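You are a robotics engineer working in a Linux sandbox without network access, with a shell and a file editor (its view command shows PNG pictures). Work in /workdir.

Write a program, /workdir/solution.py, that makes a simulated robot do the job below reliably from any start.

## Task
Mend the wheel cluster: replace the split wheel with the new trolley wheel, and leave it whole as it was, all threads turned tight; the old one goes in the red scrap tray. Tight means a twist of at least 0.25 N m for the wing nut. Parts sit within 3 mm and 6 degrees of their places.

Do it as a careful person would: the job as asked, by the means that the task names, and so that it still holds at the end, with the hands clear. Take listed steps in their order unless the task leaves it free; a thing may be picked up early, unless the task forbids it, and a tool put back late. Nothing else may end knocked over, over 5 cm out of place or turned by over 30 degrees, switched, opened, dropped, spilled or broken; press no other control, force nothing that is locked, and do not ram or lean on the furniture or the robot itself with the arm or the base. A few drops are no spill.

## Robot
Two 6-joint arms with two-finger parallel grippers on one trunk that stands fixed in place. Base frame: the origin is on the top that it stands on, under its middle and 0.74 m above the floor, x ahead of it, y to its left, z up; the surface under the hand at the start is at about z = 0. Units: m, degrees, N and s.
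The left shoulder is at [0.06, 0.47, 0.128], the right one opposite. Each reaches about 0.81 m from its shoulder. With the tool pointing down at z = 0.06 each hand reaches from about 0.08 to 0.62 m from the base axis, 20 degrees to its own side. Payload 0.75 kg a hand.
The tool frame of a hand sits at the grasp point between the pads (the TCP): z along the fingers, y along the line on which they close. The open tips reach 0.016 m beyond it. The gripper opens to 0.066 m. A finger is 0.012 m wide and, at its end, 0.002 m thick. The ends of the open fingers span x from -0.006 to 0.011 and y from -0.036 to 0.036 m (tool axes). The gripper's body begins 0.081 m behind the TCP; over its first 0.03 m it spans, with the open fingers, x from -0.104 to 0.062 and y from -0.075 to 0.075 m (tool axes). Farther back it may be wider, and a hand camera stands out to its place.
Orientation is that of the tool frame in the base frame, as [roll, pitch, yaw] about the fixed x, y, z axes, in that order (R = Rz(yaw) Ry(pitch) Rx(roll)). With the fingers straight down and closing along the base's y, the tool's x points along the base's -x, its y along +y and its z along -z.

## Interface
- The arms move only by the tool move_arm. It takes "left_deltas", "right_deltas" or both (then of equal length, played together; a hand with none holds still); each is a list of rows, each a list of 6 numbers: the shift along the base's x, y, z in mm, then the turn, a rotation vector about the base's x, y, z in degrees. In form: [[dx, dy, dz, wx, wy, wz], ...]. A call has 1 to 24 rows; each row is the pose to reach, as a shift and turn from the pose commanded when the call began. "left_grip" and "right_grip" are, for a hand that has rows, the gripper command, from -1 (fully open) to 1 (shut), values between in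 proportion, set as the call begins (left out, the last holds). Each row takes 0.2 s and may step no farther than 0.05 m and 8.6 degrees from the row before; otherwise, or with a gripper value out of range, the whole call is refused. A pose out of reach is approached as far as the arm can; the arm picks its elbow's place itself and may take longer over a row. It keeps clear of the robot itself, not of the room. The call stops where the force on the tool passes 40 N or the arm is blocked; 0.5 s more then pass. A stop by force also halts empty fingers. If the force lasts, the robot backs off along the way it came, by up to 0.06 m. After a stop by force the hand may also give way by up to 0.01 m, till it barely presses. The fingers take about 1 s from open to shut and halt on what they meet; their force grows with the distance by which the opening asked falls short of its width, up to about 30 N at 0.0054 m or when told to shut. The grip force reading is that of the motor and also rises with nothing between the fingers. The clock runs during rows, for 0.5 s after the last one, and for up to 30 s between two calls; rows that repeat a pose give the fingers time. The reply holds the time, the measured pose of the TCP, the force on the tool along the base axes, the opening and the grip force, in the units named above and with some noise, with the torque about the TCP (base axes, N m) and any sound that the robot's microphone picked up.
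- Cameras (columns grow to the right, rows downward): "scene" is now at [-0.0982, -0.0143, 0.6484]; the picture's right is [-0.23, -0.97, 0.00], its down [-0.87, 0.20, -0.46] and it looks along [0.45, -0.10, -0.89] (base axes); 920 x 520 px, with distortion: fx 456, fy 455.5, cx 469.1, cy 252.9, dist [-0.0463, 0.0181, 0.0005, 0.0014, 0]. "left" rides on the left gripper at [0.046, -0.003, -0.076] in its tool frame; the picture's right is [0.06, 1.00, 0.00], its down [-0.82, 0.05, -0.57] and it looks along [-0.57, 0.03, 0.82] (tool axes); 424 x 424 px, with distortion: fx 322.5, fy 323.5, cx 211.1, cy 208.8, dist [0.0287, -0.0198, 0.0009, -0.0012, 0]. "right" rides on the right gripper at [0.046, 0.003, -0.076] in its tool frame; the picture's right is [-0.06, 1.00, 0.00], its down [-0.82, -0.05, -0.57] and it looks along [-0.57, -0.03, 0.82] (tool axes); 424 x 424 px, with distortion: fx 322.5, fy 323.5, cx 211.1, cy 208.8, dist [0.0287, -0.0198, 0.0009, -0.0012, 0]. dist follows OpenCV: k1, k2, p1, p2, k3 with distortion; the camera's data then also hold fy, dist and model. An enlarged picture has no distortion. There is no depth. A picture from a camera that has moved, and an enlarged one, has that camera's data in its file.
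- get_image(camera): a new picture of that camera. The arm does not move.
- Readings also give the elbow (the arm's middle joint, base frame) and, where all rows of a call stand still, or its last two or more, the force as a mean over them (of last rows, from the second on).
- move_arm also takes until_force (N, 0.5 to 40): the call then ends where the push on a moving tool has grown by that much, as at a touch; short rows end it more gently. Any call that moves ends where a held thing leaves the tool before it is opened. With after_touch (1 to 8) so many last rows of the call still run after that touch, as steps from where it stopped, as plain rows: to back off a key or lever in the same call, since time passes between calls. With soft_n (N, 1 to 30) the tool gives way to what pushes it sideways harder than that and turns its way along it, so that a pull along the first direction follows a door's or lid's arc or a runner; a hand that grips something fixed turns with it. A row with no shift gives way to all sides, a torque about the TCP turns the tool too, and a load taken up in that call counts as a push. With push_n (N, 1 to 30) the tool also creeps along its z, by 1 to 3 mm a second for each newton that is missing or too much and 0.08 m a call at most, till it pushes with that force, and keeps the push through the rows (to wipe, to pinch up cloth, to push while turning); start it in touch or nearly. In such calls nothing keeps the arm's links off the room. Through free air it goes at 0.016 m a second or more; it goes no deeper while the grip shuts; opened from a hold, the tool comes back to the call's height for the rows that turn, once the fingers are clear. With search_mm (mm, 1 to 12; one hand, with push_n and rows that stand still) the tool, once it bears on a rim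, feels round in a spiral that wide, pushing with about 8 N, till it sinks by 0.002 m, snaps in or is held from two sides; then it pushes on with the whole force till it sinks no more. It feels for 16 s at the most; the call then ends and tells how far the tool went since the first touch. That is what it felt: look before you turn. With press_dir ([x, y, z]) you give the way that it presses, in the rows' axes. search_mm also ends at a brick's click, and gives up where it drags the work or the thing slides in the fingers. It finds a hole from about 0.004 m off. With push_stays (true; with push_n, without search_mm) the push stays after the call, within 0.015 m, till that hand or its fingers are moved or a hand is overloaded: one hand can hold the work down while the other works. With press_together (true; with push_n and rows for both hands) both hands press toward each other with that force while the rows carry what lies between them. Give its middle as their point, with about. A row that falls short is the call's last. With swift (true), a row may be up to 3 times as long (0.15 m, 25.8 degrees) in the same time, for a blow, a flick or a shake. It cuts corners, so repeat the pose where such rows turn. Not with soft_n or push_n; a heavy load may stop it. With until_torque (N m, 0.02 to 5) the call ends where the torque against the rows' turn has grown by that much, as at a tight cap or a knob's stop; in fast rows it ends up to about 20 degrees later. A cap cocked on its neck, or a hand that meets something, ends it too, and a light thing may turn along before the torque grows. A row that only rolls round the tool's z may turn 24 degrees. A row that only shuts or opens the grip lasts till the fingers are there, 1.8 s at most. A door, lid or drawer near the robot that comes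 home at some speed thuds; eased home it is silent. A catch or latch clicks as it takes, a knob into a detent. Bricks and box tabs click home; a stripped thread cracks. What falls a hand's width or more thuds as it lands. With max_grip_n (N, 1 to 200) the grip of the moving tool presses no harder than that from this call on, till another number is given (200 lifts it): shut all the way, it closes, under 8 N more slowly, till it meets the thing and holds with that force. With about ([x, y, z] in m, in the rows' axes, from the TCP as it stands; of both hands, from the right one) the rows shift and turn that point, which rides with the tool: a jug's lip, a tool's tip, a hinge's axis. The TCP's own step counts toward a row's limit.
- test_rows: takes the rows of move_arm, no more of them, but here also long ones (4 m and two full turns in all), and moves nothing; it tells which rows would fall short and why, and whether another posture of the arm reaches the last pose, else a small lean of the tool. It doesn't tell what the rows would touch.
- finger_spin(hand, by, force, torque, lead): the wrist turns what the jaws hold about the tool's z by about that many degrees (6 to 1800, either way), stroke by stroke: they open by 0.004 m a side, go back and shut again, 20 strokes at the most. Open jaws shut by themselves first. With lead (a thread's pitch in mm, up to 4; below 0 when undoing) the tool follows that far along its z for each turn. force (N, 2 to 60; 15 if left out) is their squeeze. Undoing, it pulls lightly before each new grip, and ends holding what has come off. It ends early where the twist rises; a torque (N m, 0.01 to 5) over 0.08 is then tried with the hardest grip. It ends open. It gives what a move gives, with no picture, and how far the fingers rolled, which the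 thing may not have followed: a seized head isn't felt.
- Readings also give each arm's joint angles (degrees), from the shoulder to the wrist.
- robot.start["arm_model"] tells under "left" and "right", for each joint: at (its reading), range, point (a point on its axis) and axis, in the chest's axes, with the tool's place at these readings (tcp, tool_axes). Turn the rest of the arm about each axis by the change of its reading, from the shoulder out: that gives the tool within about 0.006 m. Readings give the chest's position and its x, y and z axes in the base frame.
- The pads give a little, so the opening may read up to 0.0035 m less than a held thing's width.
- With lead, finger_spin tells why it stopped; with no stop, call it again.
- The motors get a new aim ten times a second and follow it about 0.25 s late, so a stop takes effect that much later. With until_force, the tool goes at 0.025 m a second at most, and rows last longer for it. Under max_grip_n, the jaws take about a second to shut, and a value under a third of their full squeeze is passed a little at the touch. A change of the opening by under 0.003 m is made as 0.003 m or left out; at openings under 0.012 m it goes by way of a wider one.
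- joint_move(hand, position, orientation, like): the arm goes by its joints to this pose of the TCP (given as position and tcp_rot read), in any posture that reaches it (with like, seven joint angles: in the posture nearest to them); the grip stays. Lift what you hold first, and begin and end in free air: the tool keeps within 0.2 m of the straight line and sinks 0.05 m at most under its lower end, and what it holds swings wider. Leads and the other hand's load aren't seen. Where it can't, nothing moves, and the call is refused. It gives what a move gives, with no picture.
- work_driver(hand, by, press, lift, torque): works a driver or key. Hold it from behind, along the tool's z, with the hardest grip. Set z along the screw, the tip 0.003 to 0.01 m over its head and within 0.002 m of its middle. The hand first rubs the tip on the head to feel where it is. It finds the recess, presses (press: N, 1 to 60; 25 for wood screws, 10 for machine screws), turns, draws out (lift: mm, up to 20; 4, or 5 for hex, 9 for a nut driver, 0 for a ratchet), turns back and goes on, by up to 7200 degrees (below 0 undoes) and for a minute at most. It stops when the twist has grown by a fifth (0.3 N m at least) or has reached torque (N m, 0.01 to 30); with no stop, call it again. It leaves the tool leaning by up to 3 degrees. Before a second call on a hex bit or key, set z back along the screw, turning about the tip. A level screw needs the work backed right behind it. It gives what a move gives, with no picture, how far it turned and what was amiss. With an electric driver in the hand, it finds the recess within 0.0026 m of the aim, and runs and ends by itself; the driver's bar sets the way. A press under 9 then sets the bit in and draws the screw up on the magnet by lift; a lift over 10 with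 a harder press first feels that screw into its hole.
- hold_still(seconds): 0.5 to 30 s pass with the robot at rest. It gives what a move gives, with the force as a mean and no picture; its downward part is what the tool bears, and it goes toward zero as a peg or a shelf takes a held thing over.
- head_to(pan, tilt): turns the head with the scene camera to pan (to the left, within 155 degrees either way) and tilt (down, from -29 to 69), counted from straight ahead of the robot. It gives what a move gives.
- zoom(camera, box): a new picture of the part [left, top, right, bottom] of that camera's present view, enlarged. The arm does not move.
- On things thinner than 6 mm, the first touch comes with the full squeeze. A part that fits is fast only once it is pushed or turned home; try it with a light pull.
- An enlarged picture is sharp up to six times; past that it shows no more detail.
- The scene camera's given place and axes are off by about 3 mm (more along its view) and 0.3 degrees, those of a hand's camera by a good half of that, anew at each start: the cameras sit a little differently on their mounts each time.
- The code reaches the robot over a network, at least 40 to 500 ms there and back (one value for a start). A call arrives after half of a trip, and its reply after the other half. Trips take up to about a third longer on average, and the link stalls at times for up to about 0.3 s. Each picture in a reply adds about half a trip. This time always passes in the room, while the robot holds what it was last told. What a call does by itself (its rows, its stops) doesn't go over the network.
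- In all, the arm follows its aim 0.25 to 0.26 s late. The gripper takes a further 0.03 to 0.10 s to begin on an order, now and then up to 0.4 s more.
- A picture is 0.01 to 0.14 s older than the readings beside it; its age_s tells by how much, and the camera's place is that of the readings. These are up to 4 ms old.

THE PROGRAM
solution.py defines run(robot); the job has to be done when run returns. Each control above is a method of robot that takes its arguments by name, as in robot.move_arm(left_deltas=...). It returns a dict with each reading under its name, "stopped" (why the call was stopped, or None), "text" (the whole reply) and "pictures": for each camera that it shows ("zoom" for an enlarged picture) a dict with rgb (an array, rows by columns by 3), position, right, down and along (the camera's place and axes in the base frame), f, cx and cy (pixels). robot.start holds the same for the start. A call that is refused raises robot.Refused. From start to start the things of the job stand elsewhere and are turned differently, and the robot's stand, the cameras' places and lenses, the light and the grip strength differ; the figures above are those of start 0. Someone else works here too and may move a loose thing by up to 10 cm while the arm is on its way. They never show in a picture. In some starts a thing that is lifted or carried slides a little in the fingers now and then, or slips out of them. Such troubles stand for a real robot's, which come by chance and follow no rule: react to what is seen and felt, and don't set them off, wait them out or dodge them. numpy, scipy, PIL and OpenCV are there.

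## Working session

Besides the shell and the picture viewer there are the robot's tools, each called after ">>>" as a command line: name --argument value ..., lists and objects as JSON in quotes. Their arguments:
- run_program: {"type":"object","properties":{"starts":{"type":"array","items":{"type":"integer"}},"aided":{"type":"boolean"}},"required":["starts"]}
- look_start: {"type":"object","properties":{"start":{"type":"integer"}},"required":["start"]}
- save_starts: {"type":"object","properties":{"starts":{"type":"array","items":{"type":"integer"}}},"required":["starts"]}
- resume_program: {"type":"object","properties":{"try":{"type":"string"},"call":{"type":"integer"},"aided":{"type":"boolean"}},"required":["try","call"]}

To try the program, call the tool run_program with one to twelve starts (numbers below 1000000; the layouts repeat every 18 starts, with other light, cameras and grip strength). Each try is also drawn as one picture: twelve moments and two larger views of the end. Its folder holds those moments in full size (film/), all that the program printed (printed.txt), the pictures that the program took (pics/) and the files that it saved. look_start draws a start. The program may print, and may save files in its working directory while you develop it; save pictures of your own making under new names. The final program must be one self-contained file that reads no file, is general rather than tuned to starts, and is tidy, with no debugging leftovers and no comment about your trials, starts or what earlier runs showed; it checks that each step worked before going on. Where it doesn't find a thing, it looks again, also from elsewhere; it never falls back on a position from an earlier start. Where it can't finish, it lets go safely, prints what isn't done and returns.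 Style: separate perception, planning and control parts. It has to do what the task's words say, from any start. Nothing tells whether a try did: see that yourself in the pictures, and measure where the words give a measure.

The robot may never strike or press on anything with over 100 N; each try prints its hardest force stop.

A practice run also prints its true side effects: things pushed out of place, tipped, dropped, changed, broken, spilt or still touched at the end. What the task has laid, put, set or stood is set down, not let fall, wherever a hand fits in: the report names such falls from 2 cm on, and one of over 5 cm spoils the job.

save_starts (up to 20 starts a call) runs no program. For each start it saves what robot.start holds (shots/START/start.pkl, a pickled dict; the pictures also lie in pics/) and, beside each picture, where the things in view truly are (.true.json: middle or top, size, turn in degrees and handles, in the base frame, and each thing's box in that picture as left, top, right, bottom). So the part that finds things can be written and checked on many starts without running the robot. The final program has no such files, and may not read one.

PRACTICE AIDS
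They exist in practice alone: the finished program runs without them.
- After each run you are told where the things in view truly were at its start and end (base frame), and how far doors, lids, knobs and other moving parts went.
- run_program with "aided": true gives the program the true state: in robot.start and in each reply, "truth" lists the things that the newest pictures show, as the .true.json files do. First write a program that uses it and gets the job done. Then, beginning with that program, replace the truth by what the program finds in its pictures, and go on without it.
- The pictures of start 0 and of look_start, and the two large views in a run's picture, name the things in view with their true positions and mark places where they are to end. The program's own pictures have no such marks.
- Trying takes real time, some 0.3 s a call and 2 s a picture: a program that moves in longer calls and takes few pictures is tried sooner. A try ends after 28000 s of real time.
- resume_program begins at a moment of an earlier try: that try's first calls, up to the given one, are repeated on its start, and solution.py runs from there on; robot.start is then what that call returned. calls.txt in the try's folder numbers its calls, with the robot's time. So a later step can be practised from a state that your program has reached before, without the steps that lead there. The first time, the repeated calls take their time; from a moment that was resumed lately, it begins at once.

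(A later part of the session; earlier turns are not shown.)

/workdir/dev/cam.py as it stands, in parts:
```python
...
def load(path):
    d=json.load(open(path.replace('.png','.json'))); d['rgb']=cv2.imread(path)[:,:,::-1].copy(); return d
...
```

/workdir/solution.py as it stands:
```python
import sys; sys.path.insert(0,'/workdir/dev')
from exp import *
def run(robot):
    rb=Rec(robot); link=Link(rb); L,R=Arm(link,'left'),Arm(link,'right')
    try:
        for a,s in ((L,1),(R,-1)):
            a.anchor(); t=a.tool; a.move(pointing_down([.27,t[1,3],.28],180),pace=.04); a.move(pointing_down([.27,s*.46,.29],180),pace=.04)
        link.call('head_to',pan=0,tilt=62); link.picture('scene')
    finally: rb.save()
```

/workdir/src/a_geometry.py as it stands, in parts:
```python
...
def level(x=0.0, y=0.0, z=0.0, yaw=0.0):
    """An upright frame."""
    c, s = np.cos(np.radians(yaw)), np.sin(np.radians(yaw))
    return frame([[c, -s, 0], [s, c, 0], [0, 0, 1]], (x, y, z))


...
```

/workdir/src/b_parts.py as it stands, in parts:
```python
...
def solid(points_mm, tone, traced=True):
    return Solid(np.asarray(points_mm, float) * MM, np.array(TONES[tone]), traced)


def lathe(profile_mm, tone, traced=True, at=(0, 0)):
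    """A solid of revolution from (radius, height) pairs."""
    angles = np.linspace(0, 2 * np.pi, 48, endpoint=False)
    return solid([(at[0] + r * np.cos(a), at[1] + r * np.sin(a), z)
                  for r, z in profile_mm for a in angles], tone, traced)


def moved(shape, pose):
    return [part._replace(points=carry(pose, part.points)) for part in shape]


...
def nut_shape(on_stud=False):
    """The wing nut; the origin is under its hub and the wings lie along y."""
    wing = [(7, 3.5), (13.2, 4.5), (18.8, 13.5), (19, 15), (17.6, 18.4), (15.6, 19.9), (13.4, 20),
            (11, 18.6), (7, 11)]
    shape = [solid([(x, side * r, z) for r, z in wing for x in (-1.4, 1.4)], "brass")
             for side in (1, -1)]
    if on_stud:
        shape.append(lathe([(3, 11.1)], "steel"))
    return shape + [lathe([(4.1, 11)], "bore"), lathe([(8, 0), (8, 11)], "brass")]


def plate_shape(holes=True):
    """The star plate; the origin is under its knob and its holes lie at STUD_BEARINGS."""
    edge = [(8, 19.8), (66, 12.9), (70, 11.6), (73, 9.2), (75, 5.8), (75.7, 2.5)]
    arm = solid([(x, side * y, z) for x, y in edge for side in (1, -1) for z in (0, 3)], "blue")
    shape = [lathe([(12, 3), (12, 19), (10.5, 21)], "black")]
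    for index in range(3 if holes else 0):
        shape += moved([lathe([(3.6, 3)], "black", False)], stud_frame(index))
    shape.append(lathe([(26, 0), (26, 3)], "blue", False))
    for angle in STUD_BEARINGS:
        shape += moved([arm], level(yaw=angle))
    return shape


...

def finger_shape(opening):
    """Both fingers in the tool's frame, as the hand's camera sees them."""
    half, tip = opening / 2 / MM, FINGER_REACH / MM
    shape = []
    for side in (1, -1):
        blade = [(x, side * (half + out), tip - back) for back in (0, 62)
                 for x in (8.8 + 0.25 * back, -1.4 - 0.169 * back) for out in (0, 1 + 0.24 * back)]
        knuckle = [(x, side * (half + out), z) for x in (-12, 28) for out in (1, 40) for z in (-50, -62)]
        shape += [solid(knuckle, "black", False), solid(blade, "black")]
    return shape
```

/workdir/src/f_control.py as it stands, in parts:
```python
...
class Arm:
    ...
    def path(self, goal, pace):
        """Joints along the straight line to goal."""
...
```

View /workdir/view/rest2.png

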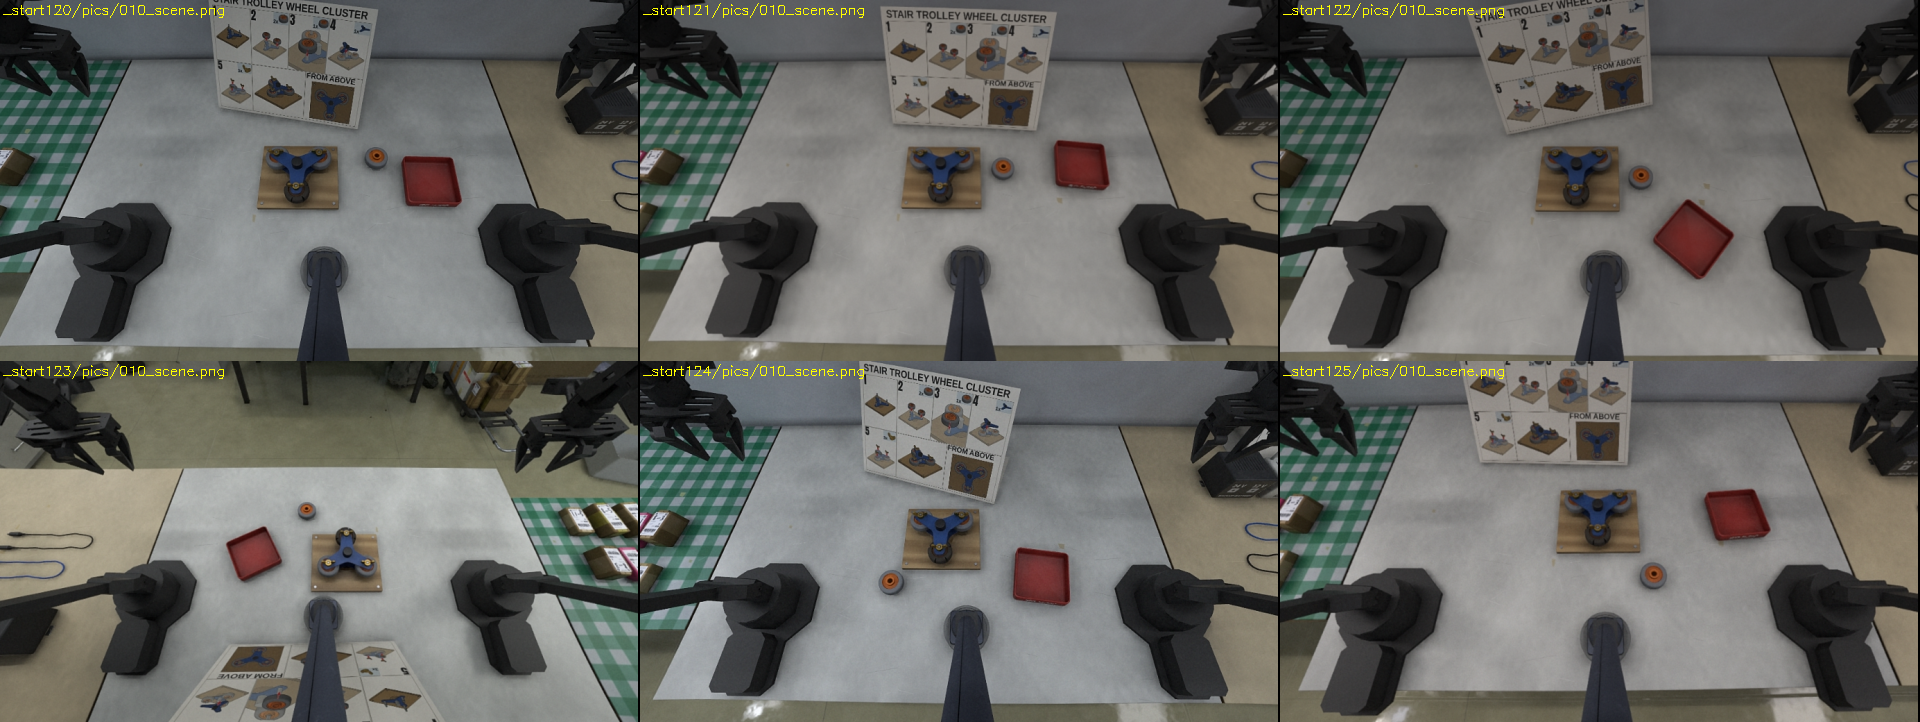

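View /workdir/runs/008_start6/film.png

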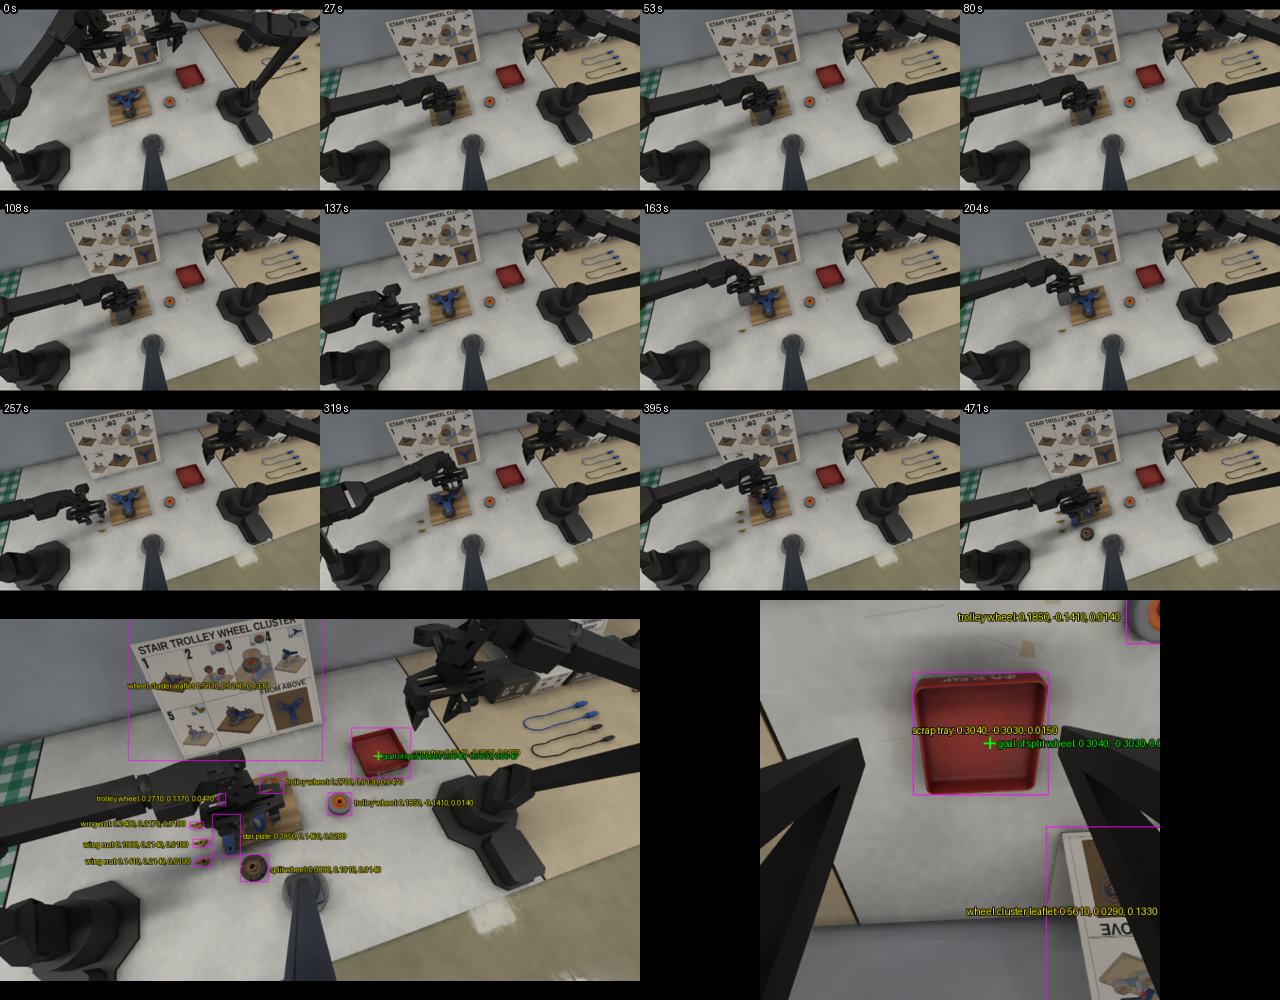

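```bash
cd /workdir; cat runs/010_start6/solution.py; tail -c 5000 runs/010_start6/printed.txt | cut -c1-230; python3 - <<'EOF'
import pickle,glob
for r in ('008','009','010'):
    log=pickle.load(open(glob.glob(f'/workdir/runs/{r}*/log.pkl')[0],'rb'))
    for i,(n,k,o) in enumerate(log):
        if o.get('stopped') or len([x for x in o if not x.startswith(('left_','right_','chest','head')) and x not in('text','pictures','truth','time','stopped','arm_model')]): print(r,i,n,o.get('stopped'),{x:o[x] for x in o if not x.startswith(('left_','right_','chest','head')) and x not in('text','pictures','truth','time','stopped','arm_model')}); 
EOF
```

```text
import sys; sys.path.insert(0,'/workdir/dev')
from exp import *
def run(robot):
    rb=Rec(robot,('009',131)); link=Link(rb); L,R=Arm(link,'left'),Arm(link,'right')
    try:
        L.anchor(); R.anchor(); R.move(pointing_down([.2,-.33,.25],180))
        C=level(.24,.065); sh=full_shape(); calib(L,C,sh,(180,90,0))
        p=(C@stud_frame(0))[:3,3]
        L.move(raised(L.tool,.13-L.tool[2,3]))
        L.settle(pointing_down(p+[0,0,.12],0),opening=.05,within=.002); see(L,C,sh)
        L.settle(pointing_down(p+[0,0,.085],0),pace=.008); show(L,'down')
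        end=L.joints[5]+180
        for k in range(14):
            if k: L.roll(L.joints[5]-180,wait=3,opening=.05)
            L.grip(0); L.roll(end+1,.000625 if k<13 else 0)
        t=L.tool
        L.move(raised(t,.006),pace=.003,free=False); show(L,'pull'); L.move(raised(t,.03),pace=.006); pic=L.look(); print(len(rb.log),len(rb.queue))
        f=locate(pic,nut_shape(),level(*L.tool[:3,3]-[0,0,.0195]),spread(2,6),.004,front=L.fingers(),behind=full_shape((1,2)))
        hold=inv(L.tool)@f.pose; print(f.support,f.count,hold[:3,3]*1000,lean(f.pose),tr(link.readings,'wing nut'))
        def at(z):
            g=pointing_down(p+[0,0,z],180); return frame(origin=p+[0,0,z]-(g@hold)[:3,3])@g
        L.settle(at(.079),pace=.006); show(L,'hover'); print(tr(link.readings,'wing nut')[-1])
        L.move(at(.073),pace=.002,free=False,press=1.5); show(L,'on'); print(tr(link.readings,'wing nut')[-1])
        end=L.joints[5]-180
        for k in range(18):
            if k: L.roll(L.joints[5]+180,wait=3,opening=.05); L.grip(0)
            if k<11:
                L.roll(end-1,-.000625,until_torque=.2); show(L,'cw%d'%k); print(tr(link.readings,'wing nut')[-1])
            else:
                a=L.joints[5]; big=False
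                for s in range(1,37):
                    if s%3 and not big: continue
                    L.roll(a-5*s,pace=5); m=L.reading('moment')[2]
                    0 and print(k,5*s,'turned %.1f M %.2f open %.1f z %.1f'%(a-L.joints[5],m,L.opening*1000,L.tool[2,3]*1000),tr(link.readings,'wing nut')[-1],[l for l in link.readings['text'].split('\n') if not l.startswith(('left','right','chest','head','time'))])
                    big=big or abs(m)>.1
                    if L.opening<.03: return
                if k==11: break
        L.roll(L.joints[5]+180,wait=3,opening=.05); L.grip(0); a=L.joints[5]
        for s in range(1,60):
            L.roll(a-3*s,pace=5); m=L.reading('moment')[2]
            print(3*s,'turned %.1f lag %.2f M %.2f open %.1f z %.1f'%(a-L.joints[5],3*s-(a-L.joints[5]),m,L.opening*1000,L.tool[2,3]*1000),tr(link.readings,'wing nut')[-1],[l for l in link.readings['text'].split('\n') if not l.startswith(('left','right','chest','head','time'))])
            if L.opening<.03: return
    finally: rb.save()
0.03, -0.03] j6 -104.5 None []
pull t 119.7 tcp [180.79  64.16  98.21] yaw -179.7 lean 0.18 open 34.5 gf 33.2 F [1.0, -0.4, -1.4] M [0.09, 0.01, 0.03] j6 75.8 None []
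61 71
0.7325581395348837 63 [-1.76 -0.47 19.35] 2.857032139037591 [([0.27, 0.013, 0.075], -90.0, 0), ([0.27, 0.117, 0.075], -90.0, 0), ([0.182, 0.064, 0.114], -90.0, 3)]
hover t 128.3 tcp [178.11  65.91  98.53] yaw -179.9 lean 0.20 open 34.5 gf 32.9 F [-0.9, 1.0, -1.6] M [0.05, 0.03, -0.01] j6 75.8 None []
([0.179, 0.065, 0.091], -90.0, 3)
on t 130.3 tcp [179.11  65.45  89.9 ] yaw -179.9 lean 0.20 open 34.3 gf 33.0 F [2.3, -4.7, -2.6] M [0.11, -0.06, 0.0] j6 75.8 None []
([0.18, 0.065, 0.083], -90.0, 0)
cw0 t 132.7 tcp [180.66  65.03  89.21] yaw 0.1 lean 0.21 open 34.3 gf 32.8 F [2.1, -4.1, -7.5] M [-0.02, -0.04, 0.01] j6 -104.3 None []
([0.18, 0.065, 0.082], 90.0, 0)
cw1 t 139.8 tcp [180.55  65.14  88.71] yaw -0.0 lean 0.20 open 34.4 gf 33.2 F [2.7, -4.1, 0.2] M [-0.05, -0.05, 0.04] j6 -104.4 None []
([0.18, 0.065, 0.081], -91.0, 0)
cw2 t 146.7 tcp [180.94  65.22  88.23] yaw 0.1 lean 0.29 open 34.4 gf 32.7 F [1.6, -4.4, 0.9] M [0.0, -0.04, 0.03] j6 -104.3 None []
([0.18, 0.065, 0.081], 89.0, 0)
cw3 t 154.6 tcp [180.72  65.14  87.81] yaw 0.2 lean 0.20 open 34.4 gf 33.1 F [1.1, -2.2, -2.7] M [0.02, -0.07, 0.05] j6 -104.2 None []
([0.18, 0.065, 0.08], -91.0, 0)
cw4 t 161.7 tcp [180.92  65.13  87.44] yaw -0.1 lean 0.29 open 34.5 gf 32.5 F [2.3, -4.6, -2.4] M [-0.04, -0.06, 0.03] j6 -104.4 None []
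([0.18, 0.065, 0.08], 88.0, 0)
cw5 t 168.8 tcp [180.61  65.13  86.64] yaw 0.1 lean 0.29 open 34.5 gf 33.2 F [3.1, -5.1, -0.3] M [-0.04, -0.01, 0.03] j6 -104.2 None []
([0.18, 0.065, 0.079], -93.0, 0)
cw6 t 175.5 tcp [180.78  65.14  86.32] yaw 0.2 lean 0.28 open 34.5 gf 33.0 F [3.7, -3.6, -1.3] M [0.03, 0.08, 0.09] j6 -104.1 None []
([0.18, 0.065, 0.078], 87.0, 0)
cw7 t 183.4 tcp [180.96  65.14  85.52] yaw 0.2 lean 0.28 open 34.5 gf 33.0 F [3.3, -5.6, 0.6] M [0.1, -0.04, 0.02] j6 -104.1 None []
([0.18, 0.065, 0.078], -94.0, 0)
cw8 t 190.5 tcp [180.76  65.07  85.22] yaw 0.2 lean 0.19 open 34.5 gf 32.6 F [2.6, -4.5, -0.9] M [0.03, 0.05, 0.08] j6 -104.2 None []
([0.18, 0.065, 0.077], 85.0, 0)
cw9 t 197.4 tcp [180.74  65.16  84.42] yaw -0.1 lean 0.25 open 34.5 gf 33.3 F [0.7, -0.9, -0.4] M [-0.18, -0.02, 0.1] j6 -104.4 None []
([0.18, 0.065, 0.076], -96.0, 0)
cw10 t 205.2 tcp [180.46  65.26  83.95] yaw 0.1 lean 0.27 open 34.5 gf 32.6 F [2.0, -5.8, -0.4] M [-0.03, -0.03, 0.03] j6 -104.2 None []
([0.18, 0.065, 0.076], 83.0, 0)
--- live from here
3 turned 2.3 lag 0.68 M 0.16 open 34.3 z 83.3 ([0.18, 0.065, 0.075], -103.0, 0) []
6 turned 5.4 lag 0.62 M 0.19 open 34.3 z 83.2 ([0.18, 0.065, 0.075], -106.0, 0) []
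9 turned 8.3 lag 0.73 M 0.21 open 34.2 z 83.2 ([0.18, 0.065, 0.075], -109.0, 0) []
12 turned 11.2 lag 0.83 M 0.18 open 34.3 z 83.2 ([0.18, 0.065, 0.075], -112.0, 0) []
15 turned 13.8 lag 1.18 M 0.27 open 34.2 z 83.2 ([0.18, 0.065, 0.075], -115.0, 0) []
18 turned 17.0 lag 0.95 M 0.25 open 34.2 z 83.2 ([0.18, 0.065, 0.075], -118.0, 0) []
21 turned 19.4 lag 1.58 M 0.38 open 34.2 z 83.2 ([0.18, 0.065, 0.075], -120.0, 0) []
24 turned 22.8 lag 1.22 M 0.37 open 34.2 z 83.2 ([0.18, 0.065, 0.075], -123.0, 0) []
27 turned 25.1 lag 1.85 M 0.40 open 34.2 z 83.2 ([0.18, 0.065, 0.075], -126.0, 0) []
30 turned 28.0 lag 2.01 M 0.51 open 34.2 z 83.2 ([0.18, 0.065, 0.075], -128.0, 0) []
33 turned 30.6 lag 2.39 M 0.54 open 34.2 z 83.2 ([0.18, 0.065, 0.075], -131.0, 0) []
36 turned 33.5 lag 2.45 M 0.55 open 34.3 z 83.2 ([0.18, 0.065, 0.075], -134.0, 0) []
39 turned 36.3 lag 2.72 M 0.67 open 34.3 z 83.2 ([0.18, 0.065, 0.075], -137.0, 0) []
42 turned 39.1 lag 2.92 M 0.69 open 34.3 z 83.1 ([0.18, 0.065, 0.075], -139.0, 0) []
45 turned 41.8 lag 3.15 M 0.75 open 34.3 z 83.1 ([0.18, 0.065, 0.075], -142.0, 0) []
48 turned 44.5 lag 3.50 M 0.76 open 34.3 z 83.1 ([0.18, 0.065, 0.075], -144.0, 0) []
51 turned 47.4 lag 3.62 M 0.87 open 34.3 z 83.1 ([0.18, 0.065, 0.075], -147.0, 0) []
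54 turned 50.2 lag 3.84 M 0.97 open 34.3 z 83.1 ([0.18, 0.065, 0.075], -150.0, 0) []
57 turned 53.2 lag 3.83 M 1.01 open 34.3 z 83.5 ([0.18, 0.065, 0.075], -152.0, 0) []
60 turned 56.2 lag 3.82 M 0.94 open 34.4 z 83.4 ([0.18, 0.065, 0.075], -153.0, 0) []
63 turned 59.6 lag 3.45 M 0.94 open 34.5 z 83.0 ([0.18, 0.065, 0.075], -153.0, 0) []
66 turned 62.4 lag 3.60 M 0.85 open 34.6 z 83.0 ([0.18, 0.065, 0.075], -153.0, 0) []
69 turned 65.5 lag 3.45 M 0.90 open 34.5 z 82.9 ([0.18, 0.065, 0.075], -154.0, 0) []
72 turned 68.4 lag 3.58 M 0.88 open 34.4 z 82.8 ([0.18, 0.065, 0.075], -154.0, 0) []
75 turned 71.6 lag 3.41 M 0.93 open 34.3 z 82.8 ([0.18, 0.065, 0.075], -154.0, 0) []
78 turned 75.2 lag 2.79 M 0.71 open 34.2 z 82.8 ([0.18, 0.065, 0.075], -155.0, 0) []
81 turned 78.3 lag 2.68 M 0.75 open 33.9 z 82.8 ([0.18, 0.065, 0.075], -155.0, 0) []
84 turned 84.3 lag -0.27 M -0.38 open 30.2 z 82.6 ([0.18, 0.065, 0.075], -155.0, 0) []
87 turned 87.5 lag -0.49 M -0.24 open 22.8 z 82.5 ([0.18, 0.065, 0.075], -154.0, 0) []
008 3 move_arm None {"right joints allow a turn about the tool's z of": [130.0, -220.0]}
008 4 move_arm None {"left joints allow a turn about the tool's z of": [240.0, -100.0]}
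008 5 get_image None {'taken': ''}
008 6 move_arm None {"left joints allow a turn about the tool's z of": [150.0, -200.0]}
008 7 get_image None {'taken': ''}
008 8 move_arm None {"left joints allow a turn about the tool's z of": [50.0, -290.0]}
008 9 get_image None {'taken': ''}
008 10 move_arm None {"left joints allow a turn about the tool's z of": [50.0, -290.0]}
008 11 move_arm None {"left joints allow a turn about the tool's z of": [70.0, -280.0]}
008 12 get_image None {'taken': ''}
008 13 move_arm None {"left joints allow a turn about the tool's z of": [70.0, -280.0]}
008 14 move_arm None {"left joints allow a turn about the tool's z of": [70.0, -280.0]}
008 15 move_arm None {"left joints allow a turn about the tool's z of": [70.0, -280.0]}
008 16 move_arm None {"left joints allow a turn about the tool's z of": [70.0, -280.0]}
008 17 move_arm None {"left joints allow a turn about the tool's z of": [70.0, -280.0]}
008 18 move_arm None {"left joints allow a turn about the tool's z of": [250.0, -90.0]}
008 19 move_arm None {"left joints allow a turn about the tool's z of": [70.0, -280.0]}
008 20 move_arm None {"left joints allow a turn about the tool's z of": [70.0, -280.0]}
008 21 move_arm None {"left joints allow a turn about the tool's z of": [250.0, -90.0]}
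008 22 move_arm None {"left joints allow a turn about the tool's z of": [70.0, -280.0]}
008 23 move_arm None {"left joints allow a turn about the tool's z of": [70.0, -280.0]}
008 24 move_arm None {"left joints allow a turn about the tool's z of": [250.0, -90.0]}
008 25 move_arm None {"left joints allow a turn about the tool's z of": [70.0, -280.0]}
008 26 move_arm None {"left joints allow a turn about the tool's z of": [70.0, -280.0]}
008 27 move_arm None {"left joints allow a turn about the tool's z of": [250.0, -90.0]}
008 28 move_arm None {"left joints allow a turn about the tool's z of": [70.0, -280.0]}
008 29 move_arm None {"left joints allow a turn about the tool's z of": [70.0, -280.0]}
008 30 move_arm None {"left joints allow a turn about the tool's z of": [250.0, -90.0]}
008 31 move_arm None {"left joints allow a turn about the tool's z of": [70.0, -280.0]}
008 32 move_arm None {"left joints allow a turn about the tool's z of": [70.0, -280.0]}
008 33 move_arm None {"left joints allow a turn about the tool's z of": [250.0, -90.0]}
008 34 move_arm None {"left joints allow a turn about the tool's z of": [70.0, -280.0]}
008 35 move_arm None {"left joints allow a turn about the tool's z of": [70.0, -280.0]}
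008 36 move_arm None {"left joints allow a turn about the tool's z of": [250.0, -90.0]}
008 37 move_arm None {"left joints allow a turn about the tool's z of": [70.0, -280.0]}
008 38 move_arm None {"left joints allow a turn about the tool's z of": [70.0, -280.0]}
008 39 move_arm None {"left joints allow a turn about the tool's z of": [250.0, -90.0]}
008 40 move_arm None {"left joints allow a turn about the tool's z of": [70.0, -280.0]}
008 41 move_arm None {"left joints allow a turn about the tool's z of": [70.0, -280.0]}
008 42 move_arm None {"left joints allow a turn about the tool's z of": [250.0, -90.0]}
008 43 move_arm None {"left joints allow a turn about the tool's z of": [70.0, -280.0]}
008 44 move_arm None {"left joints allow a turn about the tool's z of": [70.0, -280.0]}
008 45 move_arm None {"left joints allow a turn about the tool's z of": [250.0, -90.0]}
008 46 move_arm None {"left joints allow a turn about the tool's z of": [70.0, -280.0]}
008 47 move_arm None {"left joints allow a turn about the tool's z of": [70.0, -280.0]}
008 48 move_arm None {"left joints allow a turn about the tool's z of": [250.0, -90.0]}
008 49 move_arm None {"left joints allow a turn about the tool's z of": [70.0, -280.0]}
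008 50 move_arm None {"left joints allow a turn about the tool's z of": [70.0, -280.0]}
008 51 move_arm None {"left joints allow a turn about the tool's z of": [250.0, -90.0]}
008 52 move_arm None {"left joints allow a turn about the tool's z of": [70.0, -280.0]}
008 53 move_arm None {"left joints allow a turn about the tool's z of": [70.0, -280.0]}
008 54 move_arm None {"left joints allow a turn about the tool's z of": [250.0, -90.0]}
008 55 move_arm None {"left joints allow a turn about the tool's z of": [70.0, -280.0]}
008 56 move_arm None {"left joints allow a turn about the tool's z of": [70.0, -280.0]}
008 57 move_arm None {"left joints allow a turn about the tool's z of": [250.0, -90.0]}
008 58 move_arm None {"left joints allow a turn about the tool's z of": [250.0, -100.0]}
008 59 move_arm None {"left joints allow a turn about the tool's z of": [250.0, -100.0]}
008 60 get_image None {'taken': ''}
008 61 move_arm None {"left joints allow a turn about the tool's z of": [250.0, -100.0]}
008 62 move_arm None {"left joints allow a turn about the tool's z of": [250.0, -100.0]}
008 63 move_arm None {"left joints allow a turn about the tool's z of": [250.0, -100.0]}
008 64 move_arm None {"left joints allow a turn about the tool's z of": [250.0, -100.0]}
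008 65 move_arm None {"left joints allow a turn about the tool's z of": [250.0, -100.0]}
008 66 get_image None {'taken': ''}
008 67 move_arm None {"left joints allow a turn about the tool's z of": [250.0, -100.0]}
008 68 move_arm None {"left joints allow a turn about the tool's z of": [250.0, -100.0]}
008 69 move_arm None {"left joints allow a turn about the tool's z of": [250.0, -100.0]}
008 70 get_image None {'taken': ''}
008 71 move_arm None {"left joints allow a turn about the tool's z of": [250.0, -100.0]}
008 72 move_arm None {"left joints allow a turn about the tool's z of": [80.0, -260.0]}
008 73 move_arm None {"left joints allow a turn about the tool's z of": [50.0, -290.0]}
008 74 get_image None {'taken': ''}
008 75 move_arm None {"left joints allow a turn about the tool's z of": [50.0, -290.0]}
008 76 move_arm None {"left joints allow a turn about the tool's z of": [50.0, -290.0]}
008 77 move_arm None {"left joints allow a turn about the tool's z of": [50.0, -290.0]}
008 78 move_arm None {"left joints allow a turn about the tool's z of": [230.0, -110.0]}
008 79 move_arm None {"left joints allow a turn about the tool's z of": [50.0, -290.0]}
008 80 move_arm None {"left joints allow a turn about the tool's z of": [50.0, -290.0]}
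008 81 move_arm None {"left joints allow a turn about the tool's z of": [230.0, -110.0]}
008 82 move_arm None {"left joints allow a turn about the tool's z of": [50.0, -290.0]}
008 83 move_arm None {"left joints allow a turn about the tool's z of": [50.0, -290.0]}
008 84 move_arm None {"left joints allow a turn about the tool's z of": [230.0, -110.0]}
008 85 move_arm None {"left joints allow a turn about the tool's z of": [50.0, -290.0]}
008 86 move_arm None {"left joints allow a turn about the tool's z of": [50.0, -290.0]}
008 87 move_arm None {"left joints allow a turn about the tool's z of": [230.0, -110.0]}
008 88 move_arm None {"left joints allow a turn about the tool's z of": [50.0, -290.0]}
008 89 move_arm None {"left joints allow a turn about the tool's z of": [50.0, -290.0]}
< truncated lines 191-475 >
...ft joints allow a turn about the tool's z of": [120.0, -230.0]}
009 122 move_arm None {"left joints allow a turn about the tool's z of": [110.0, -230.0]}
009 123 move_arm None {"left joints allow a turn about the tool's z of": [110.0, -240.0]}
009 124 move_arm None {"left joints allow a turn about the tool's z of": [100.0, -240.0]}
009 125 move_arm None {"left joints allow a turn about the tool's z of": [100.0, -250.0]}
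009 126 move_arm None {"left joints allow a turn about the tool's z of": [90.0, -250.0]}
009 127 move_arm None {"left joints allow a turn about the tool's z of": [90.0, -260.0]}
009 128 move_arm None {"left joints allow a turn about the tool's z of": [80.0, -260.0]}
009 129 move_arm None {"left joints allow a turn about the tool's z of": [80.0, -270.0]}
009 130 move_arm None {"left joints allow a turn about the tool's z of": [70.0, -270.0]}
009 131 move_arm None {"left joints allow a turn about the tool's z of": [70.0, -280.0]}
010 3 move_arm None {"right joints allow a turn about the tool's z of": [130.0, -220.0]}
010 4 move_arm None {"left joints allow a turn about the tool's z of": [240.0, -100.0]}
010 5 get_image None {'taken': ''}
010 6 move_arm None {"left joints allow a turn about the tool's z of": [150.0, -200.0]}
010 7 get_image None {'taken': ''}
010 8 move_arm None {"left joints allow a turn about the tool's z of": [50.0, -290.0]}
010 9 get_image None {'taken': ''}
010 10 move_arm None {"left joints allow a turn about the tool's z of": [50.0, -290.0]}
010 11 move_arm None {"left joints allow a turn about the tool's z of": [70.0, -280.0]}
010 12 get_image None {'taken': ''}
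010 13 move_arm None {"left joints allow a turn about the tool's z of": [70.0, -280.0]}
010 14 move_arm None {"left joints allow a turn about the tool's z of": [70.0, -280.0]}
010 15 move_arm None {"left joints allow a turn about the tool's z of": [70.0, -280.0]}
010 16 move_arm None {"left joints allow a turn about the tool's z of": [70.0, -280.0]}
010 17 move_arm None {"left joints allow a turn about the tool's z of": [70.0, -280.0]}
010 18 move_arm None {"left joints allow a turn about the tool's z of": [250.0, -90.0]}
010 19 move_arm None {"left joints allow a turn about the tool's z of": [70.0, -280.0]}
010 20 move_arm None {"left joints allow a turn about the tool's z of": [70.0, -280.0]}
010 21 move_arm None {"left joints allow a turn about the tool's z of": [250.0, -90.0]}
010 22 move_arm None {"left joints allow a turn about the tool's z of": [70.0, -280.0]}
010 23 move_arm None {"left joints allow a turn about the tool's z of": [70.0, -280.0]}
010 24 move_arm None {"left joints allow a turn about the tool's z of": [250.0, -90.0]}
010 25 move_arm None {"left joints allow a turn about the tool's z of": [70.0, -280.0]}
010 26 move_arm None {"left joints allow a turn about the tool's z of": [70.0, -280.0]}
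010 27 move_arm None {"left joints allow a turn about the tool's z of": [250.0, -90.0]}
010 28 move_arm None {"left joints allow a turn about the tool's z of": [70.0, -280.0]}
010 29 move_arm None {"left joints allow a turn about the tool's z of": [70.0, -280.0]}
010 30 move_arm None {"left joints allow a turn about the tool's z of": [250.0, -90.0]}
010 31 move_arm None {"left joints allow a turn about the tool's z of": [70.0, -280.0]}
010 32 move_arm None {"left joints allow a turn about the tool's z of": [70.0, -280.0]}
010 33 move_arm None {"left joints allow a turn about the tool's z of": [250.0, -90.0]}
010 34 move_arm None {"left joints allow a turn about the tool's z of": [70.0, -280.0]}
010 35 move_arm None {"left joints allow a turn about the tool's z of": [70.0, -280.0]}
010 36 move_arm None {"left joints allow a turn about the tool's z of": [250.0, -90.0]}
010 37 move_arm None {"left joints allow a turn about the tool's z of": [70.0, -280.0]}
010 38 move_arm None {"left joints allow a turn about the tool's z of": [70.0, -280.0]}
010 39 move_arm None {"left joints allow a turn about the tool's z of": [250.0, -90.0]}
010 40 move_arm None {"left joints allow a turn about the tool's z of": [70.0, -280.0]}
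010 41 move_arm None {"left joints allow a turn about the tool's z of": [70.0, -280.0]}
010 42 move_arm None {"left joints allow a turn about the tool's z of": [250.0, -90.0]}
010 43 move_arm None {"left joints allow a turn about the tool's z of": [70.0, -280.0]}
010 44 move_arm None {"left joints allow a turn about the tool's z of": [70.0, -280.0]}
010 45 move_arm None {"left joints allow a turn about the tool's z of": [250.0, -90.0]}
010 46 move_arm None {"left joints allow a turn about the tool's z of": [70.0, -280.0]}
010 47 move_arm None {"left joints allow a turn about the tool's z of": [70.0, -280.0]}
010 48 move_arm None {"left joints allow a turn about the tool's z of": [250.0, -90.0]}
010 49 move_arm None {"left joints allow a turn about the tool's z of": [70.0, -280.0]}
010 50 move_arm None {"left joints allow a turn about the tool's z of": [70.0, -280.0]}
010 51 move_arm None {"left joints allow a turn about the tool's z of": [250.0, -90.0]}
010 52 move_arm None {"left joints allow a turn about the tool's z of": [70.0, -280.0]}
010 53 move_arm None {"left joints allow a turn about the tool's z of": [70.0, -280.0]}
010 54 move_arm None {"left joints allow a turn about the tool's z of": [250.0, -90.0]}
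010 55 move_arm None {"left joints allow a turn about the tool's z of": [70.0, -280.0]}
010 56 move_arm None {"left joints allow a turn about the tool's z of": [70.0, -280.0]}
010 57 move_arm None {"left joints allow a turn about the tool's z of": [250.0, -90.0]}
010 58 move_arm None {"left joints allow a turn about the tool's z of": [250.0, -100.0]}
010 59 move_arm None {"left joints allow a turn about the tool's z of": [250.0, -100.0]}
010 60 get_image None {'taken': ''}
010 61 move_arm None {"left joints allow a turn about the tool's z of": [250.0, -100.0]}
010 62 move_arm None {"left joints allow a turn about the tool's z of": [250.0, -100.0]}
010 63 move_arm None {"left joints allow a turn about the tool's z of": [250.0, -100.0]}
010 64 move_arm None {"left joints allow a turn about the tool's z of": [250.0, -100.0]}
010 65 move_arm None {"left joints allow a turn about the tool's z of": [70.0, -280.0]}
010 66 move_arm None {"left joints allow a turn about the tool's z of": [250.0, -100.0]}
010 67 move_arm None {"left joints allow a turn about the tool's z of": [250.0, -100.0]}
010 68 move_arm None {"left joints allow a turn about the tool's z of": [70.0, -280.0]}
010 69 move_arm None {"left joints allow a turn about the tool's z of": [250.0, -100.0]}
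010 70 move_arm None {"left joints allow a turn about the tool's z of": [250.0, -100.0]}
010 71 move_arm None {"left joints allow a turn about the tool's z of": [70.0, -280.0]}
010 72 move_arm None {"left joints allow a turn about the tool's z of": [250.0, -100.0]}
010 73 move_arm None {"left joints allow a turn about the tool's z of": [250.0, -100.0]}
010 74 move_arm None {"left joints allow a turn about the tool's z of": [70.0, -280.0]}
010 75 move_arm None {"left joints allow a turn about the tool's z of": [250.0, -100.0]}
010 76 move_arm None {"left joints allow a turn about the tool's z of": [250.0, -100.0]}
010 77 move_arm None {"left joints allow a turn about the tool's z of": [70.0, -280.0]}
010 78 move_arm None {"left joints allow a turn about the tool's z of": [250.0, -100.0]}
010 79 move_arm None {"left joints allow a turn about the tool's z of": [250.0, -100.0]}
010 80 move_arm None {"left joints allow a turn about the tool's z of": [70.0, -280.0]}
010 81 move_arm None {"left joints allow a turn about the tool's z of": [250.0, -100.0]}
010 82 move_arm None {"left joints allow a turn about the tool's z of": [250.0, -100.0]}
010 83 move_arm None {"left joints allow a turn about the tool's z of": [70.0, -280.0]}
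010 84 move_arm None {"left joints allow a turn about the tool's z of": [250.0, -100.0]}
010 85 move_arm None {"left joints allow a turn about the tool's z of": [250.0, -100.0]}
010 86 move_arm None {"left joints allow a turn about the tool's z of": [70.0, -280.0]}
010 87 move_arm None {"left joints allow a turn about the tool's z of": [250.0, -100.0]}
010 88 move_arm None {"left joints allow a turn about the tool's z of": [250.0, -100.0]}
010 89 move_arm None {"left joints allow a turn about the tool's z of": [70.0, -280.0]}
010 90 move_arm None {"left joints allow a turn about the tool's z of": [250.0, -100.0]}
010 91 move_arm None {"left joints allow a turn about the tool's z of": [250.0, -100.0]}
010 92 move_arm None {"left joints allow a turn about the tool's z of": [70.0, -280.0]}
010 93 move_arm None {"left joints allow a turn about the tool's z of": [250.0, -100.0]}
010 94 move_arm None {"left joints allow a turn about the tool's z of": [250.0, -100.0]}
010 95 move_arm None {"left joints allow a turn about the tool's z of": [70.0, -280.0]}
010 96 move_arm None {"left joints allow a turn about the tool's z of": [250.0, -100.0]}
010 97 move_arm None {"left joints allow a turn about the tool's z of": [250.0, -100.0]}
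010 98 move_arm None {"left joints allow a turn about the tool's z of": [230.0, -110.0]}
010 99 move_arm None {"left joints allow a turn about the tool's z of": [230.0, -120.0]}
010 100 move_arm None {"left joints allow a turn about the tool's z of": [220.0, -120.0]}
010 101 move_arm None {"left joints allow a turn about the tool's z of": [220.0, -130.0]}
010 102 move_arm None {"left joints allow a turn about the tool's z of": [210.0, -130.0]}
010 103 move_arm None {"left joints allow a turn about the tool's z of": [210.0, -140.0]}
010 104 move_arm None {"left joints allow a turn about the tool's z of": [200.0, -140.0]}
010 105 move_arm None {"left joints allow a turn about the tool's z of": [200.0, -150.0]}
010 106 move_arm None {"left joints allow a turn about the tool's z of": [190.0, -150.0]}
010 107 move_arm None {"left joints allow a turn about the tool's z of": [190.0, -160.0]}
010 108 move_arm None {"left joints allow a turn about the tool's z of": [180.0, -160.0]}
010 109 move_arm None {"left joints allow a turn about the tool's z of": [180.0, -170.0]}
010 110 move_arm None {"left joints allow a turn about the tool's z of": [170.0, -170.0]}
010 111 move_arm None {"left joints allow a turn about the tool's z of": [170.0, -180.0]}
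010 112 move_arm None {"left joints allow a turn about the tool's z of": [160.0, -180.0]}
010 113 move_arm None {"left joints allow a turn about the tool's z of": [160.0, -190.0]}
010 114 move_arm None {"left joints allow a turn about the tool's z of": [150.0, -190.0]}
010 115 move_arm None {"left joints allow a turn about the tool's z of": [150.0, -200.0]}
010 116 move_arm None {"left joints allow a turn about the tool's z of": [140.0, -200.0]}
010 117 move_arm None {"left joints allow a turn about the tool's z of": [140.0, -210.0]}
010 118 move_arm None {"left joints allow a turn about the tool's z of": [130.0, -210.0]}
010 119 move_arm None {"left joints allow a turn about the tool's z of": [130.0, -220.0]}
010 120 move_arm None {"left joints allow a turn about the tool's z of": [120.0, -220.0]}
010 121 move_arm None {"left joints allow a turn about the tool's z of": [120.0, -230.0]}
010 122 move_arm None {"left joints allow a turn about the tool's z of": [110.0, -230.0]}
010 123 move_arm None {"left joints allow a turn about the tool's z of": [110.0, -240.0]}
010 124 move_arm None {"left joints allow a turn about the tool's z of": [100.0, -240.0]}
010 125 move_arm None {"left joints allow a turn about the tool's z of": [100.0, -250.0]}
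010 126 move_arm None {"left joints allow a turn about the tool's z of": [90.0, -250.0]}
010 127 move_arm None {"left joints allow a turn about the tool's z of": [90.0, -260.0]}
010 128 move_arm None {"left joints allow a turn about the tool's z of": [80.0, -260.0]}
010 129 move_arm None {"left joints allow a turn about the tool's z of": [80.0, -270.0]}
010 130 move_arm None {"left joints allow a turn about the tool's z of": [70.0, -270.0]}
010 131 move_arm None {"left joints allow a turn about the tool's z of": [70.0, -280.0]}
010 132 move_arm None {"left joints allow a turn about the tool's z of": [250.0, -90.0]}
010 133 move_arm None {"left joints allow a turn about the tool's z of": [250.0, -90.0]}
010 134 move_arm None {"left joints allow a turn about the tool's z of": [240.0, -100.0]}
010 135 move_arm None {"left joints allow a turn about the tool's z of": [240.0, -100.0]}
010 136 move_arm None {"left joints allow a turn about the tool's z of": [240.0, -100.0]}
010 137 move_arm None {"left joints allow a turn about the tool's z of": [240.0, -110.0]}
010 138 move_arm None {"left joints allow a turn about the tool's z of": [230.0, -110.0]}
010 139 move_arm None {"left joints allow a turn about the tool's z of": [230.0, -110.0]}
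010 140 move_arm None {"left joints allow a turn about the tool's z of": [230.0, -120.0]}
010 141 move_arm None {"left joints allow a turn about the tool's z of": [220.0, -120.0]}
010 142 move_arm None {"left joints allow a turn about the tool's z of": [220.0, -120.0]}
010 143 move_arm None {"left joints allow a turn about the tool's z of": [220.0, -120.0]}
010 144 move_arm None {"left joints allow a turn about the tool's z of": [210.0, -130.0]}
010 145 move_arm None {"left joints allow a turn about the tool's z of": [210.0, -130.0]}
010 146 move_arm None {"left joints allow a turn about the tool's z of": [210.0, -130.0]}
010 147 move_arm None {"left joints allow a turn about the tool's z of": [210.0, -140.0]}
010 148 move_arm None {"left joints allow a turn about the tool's z of": [200.0, -140.0]}
010 149 move_arm None {"left joints allow a turn about the tool's z of": [200.0, -140.0]}
010 150 move_arm None {"left joints allow a turn about the tool's z of": [200.0, -150.0]}
010 151 move_arm None {"left joints allow a turn about the tool's z of": [190.0, -150.0]}
010 152 move_arm None {"left joints allow a turn about the tool's z of": [190.0, -150.0]}
010 153 move_arm None {"left joints allow a turn about the tool's z of": [190.0, -150.0]}
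010 154 move_arm None {"left joints allow a turn about the tool's z of": [180.0, -160.0]}
010 155 move_arm None {"left joints allow a turn about the tool's z of": [180.0, -160.0]}
010 156 move_arm None {"left joints allow a turn about the tool's z of": [180.0, -160.0]}
010 157 move_arm None {"left joints allow a turn about the tool's z of": [180.0, -170.0]}
010 158 move_arm None {"left joints allow a turn about the tool's z of": [170.0, -170.0]}
010 159 move_arm None {"left joints allow a turn about the tool's z of": [170.0, -170.0]}
010 160 move_arm None {"left joints allow a turn about the tool's z of": [170.0, -180.0]}
010 161 move_arm None {"left joints allow a turn about the tool's z of": [160.0, -180.0]}
010 162 move_arm None {"left joints allow a turn about the tool's z of": [160.0, -180.0]}
```

```bash
cd /workdir; python3 - <<'EOF'
import pickle,glob,numpy as np
log=pickle.load(open('/workdir/runs/010_start6/log.pkl','rb'))
print([ (i,o['left_joint angles'][6],[t['yaw'] for t in o['truth'] if t['name']=='wing nut'][-1]) for i,(n,k,o) in enumerate(log) if n=='move_arm' and 65<=i<=98])
print([ (i,o['left_joint angles'][6],[t['yaw'] for t in o['truth'] if t['name']=='wing nut'][-1]) for i,(n,k,o) in enumerate(log) if n=='move_arm' and 15<=i<=57])
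log=pickle.load(open('/workdir/runs/008_start6/log.pkl','rb'))
for i,(n,k,o) in enumerate(log):
    if o.get('stopped'): print(i,o['stopped'],'|',[l for l in o['text'].split('\n') if not l.startswith(('left','right','chest','head','time'))])
EOF
```

```text
[(65, -104.3, 90.0), (66, 74.9, 90.0), (67, 75.8, 89.0), (68, -104.3, -91.0), (69, 75.0, -91.0), (70, 75.4, -92.0), (71, -104.3, 89.0), (72, 74.9, 88.0), (73, 75.6, 88.0), (74, -104.2, -91.0), (75, 75.0, -92.0), (76, 75.7, -92.0), (77, -104.4, 88.0), (78, 75.0, 87.0), (79, 75.5, 86.0), (80, -104.2, -93.0), (81, 75.0, -94.0), (82, 75.6, -94.0), (83, -104.1, 87.0), (84, 75.3, 86.0), (85, 76.1, 86.0), (86, -104.1, -94.0), (87, 75.1, -95.0), (88, 76.0, -95.0), (89, -104.1, 85.0), (90, 75.2, 85.0), (91, 75.9, 84.0), (92, -104.4, -96.0), (93, 74.9, -97.0), (94, 75.5, -97.0), (95, -104.2, 83.0), (96, 75.2, 83.0), (97, 75.7, 83.0), (98, 61.4, 69.0)]
[(15, -104.5, -90.0), (16, -104.5, -90.0), (17, -104.5, -90.0), (18, 76.1, 90.0), (19, -103.1, 90.0), (20, -103.8, 90.0), (21, 75.4, -90.0), (22, -103.7, -90.0), (23, -104.5, -90.0), (24, 75.6, 90.0), (25, -103.5, 90.0), (26, -104.2, 90.0), (27, 75.9, -90.0), (28, -104.0, -89.0), (29, -104.1, -89.0), (30, 76.0, 91.0), (31, -103.2, 91.0), (32, -104.0, 91.0), (33, 75.8, -89.0), (34, -103.5, -89.0), (35, -104.0, -89.0), (36, 75.4, 90.0), (37, -103.9, 91.0), (38, -104.3, 91.0), (39, 75.6, -89.0), (40, -103.7, -89.0), (41, -104.4, -89.0), (42, 75.6, 91.0), (43, -104.2, 91.0), (44, -104.3, 91.0), (45, 75.5, -89.0), (46, -103.5, -89.0), (47, -104.1, -89.0), (48, 75.7, 91.0), (49, -103.5, 91.0), (50, -104.1, 91.0), (51, 75.6, -89.0), (52, -103.3, -89.0), (53, -104.0, -89.0), (54, 75.6, 91.0), (55, -103.5, 91.0), (56, -104.2, 90.0), (57, 75.7, -90.0)]
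205 stopped in row 6 (left hand): the held thing left the tool; the commanded pose is now the measured one | ['stopped in row 6 (left hand): the held thing left the tool; the commanded pose is now the measured one']
```

```bash
cd /workdir; python3 - <<'EOF'
import re
s=open('src/b_parts.py').read()
s=s.replace('''    wing = [(7, 3.5), (13.2, 4.5), (18.8, 13.5), (19, 15), (17.6, 18.4), (15.6, 19.9), (13.4, 20),
            (11, 18.6), (7, 11)]
    shape = [solid([(x, side * r, z) for r, z in wing for x in (-1.4, 1.4)], "brass")
             for side in (1, -1)]
    if on_stud:
        shape.append(lathe([(3, 11.1)], "steel"))
    return shape + [lathe([(4.1, 11)], "bore"), lathe([(8, 0), (8, 11)], "brass")]''','''    wing = [(7.5, 3.4), (12.9, 4.8), (18.4, 12.8), (18.7, 15), (18.2, 17.3), (16.8, 19.3),
            (14.6, 20.3), (12.3, 20.1), (10.2, 19), (6.5, 11)]
    shape = [solid([(x, side * r, z) for r, z in wing for x in (-1.5, 1.5)], "brass")
             for side in (1, -1)]
    if on_stud:
        shape.append(lathe([(3, 11.3)], "steel"))
    return shape + [lathe([(4.3, 11.2)], "bore", on_stud), lathe([(7.85, 0), (7.85, 11.2)], "brass")]''')
s=s.replace('lathe([(12, 3), (12, 19), (10.5, 21)], "black")','lathe([(13, 3), (13, 19.5), (11.5, 21)], "black")').replace('lathe([(3.6, 3)], "black", False)','lathe([(4.3, 3)], "black", False)')
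s=s.replace('''def finger_shape''','''def axle_shape():
    """An axle with its threaded end; the origin is on the table."""
    return [lathe([(4, 62), (4, 73), (3, 76)], "steel"), lathe([(5, 32), (5, 62)], "steel")]


def tray_shape():
    wall = solid([(x, y, z) for x in (60, 65) for y in (-57, 57) for z in (0, 30)], "red")
    corner = lathe([(10, 0), (10, 30)], "red", False, at=(55, 55))
    shape = [solid([(x, y, z) for x in (-60, 60) for y in (-60, 60) for z in (0, 4)], "red", False)]
    for angle in range(0, 360, 90):
        shape += moved([wall, corner], level(yaw=angle))
    return shape


def finger_shape''')
open('src/b_parts.py','w').write(s)
EOF
cat > dev/sc.py <<'EOF'
import sys; sys.path.insert(0,'/workdir/dev')
from exp import *
import cv2
def scenes():
    for d in sorted(glob.glob('/workdir/runs/01[12]_start*')):
        log=pickle.load(open(d+'/log.pkl','rb')); n=int(d[-3:])
        data=log[-1][2]['pictures']['scene']
        import json
        T=json.load(open(f'/workdir/shots/{n%18}/pics/000_scene.true.json'))
        yield n,data,T
EOF
ls shots/3/pics; python3 - <<'EOF'
import json,pickle
print(json.load(open('/workdir/shots/3/pics/000_scene.true.json')).__repr__()[:600])
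log=pickle.load(open('/workdir/runs/011_start111/log.pkl','rb')); print([(n,'truth' in o) for n,k,o in log][8:12])
log=pickle.load(open('/workdir/runs/012_start120/log.pkl','rb')); print([(n,'truth' in o) for n,k,o in log][-2:])
EOF
```

```text
000_left.json
000_left.png
000_left.true.json
000_right.json
000_right.png
000_right.true.json
000_scene.json
000_scene.png
000_scene.true.json
{'time_s': 0.0, 'things': [{'name': 'trolley wheel', 'centre': [0.27, 0.013, 0.047], 'size': [0.06, 0.06, 0.028], 'yaw': -90.0, 'tilt': 0, 'foot_top_z': [0.033, 0.061], 'box': [392, 185, 431, 225]}, {'name': 'trolley wheel', 'centre': [0.27, 0.117, 0.047], 'size': [0.06, 0.06, 0.028], 'yaw': -90.0, 'tilt': 0, 'foot_top_z': [0.033, 0.061], 'box': [322, 197, 361, 236]}, {'name': 'trolley wheel', 'centre': [0.153, -0.103, 0.014], 'size': [0.06, 0.06, 0.028], 'yaw': 59.0, 'tilt': 0, 'foot_top_z': [0.0, 0.028], 'box': [481, 249, 521, 290]}, {'name': 'star plate', 'centre': [0.225, 0.065, 0.073], 's
[('get_image', True), ('test_rows', True), ('test_rows', True), ('test_rows', True)]
[('head_to', False), ('get_image', False)]
```

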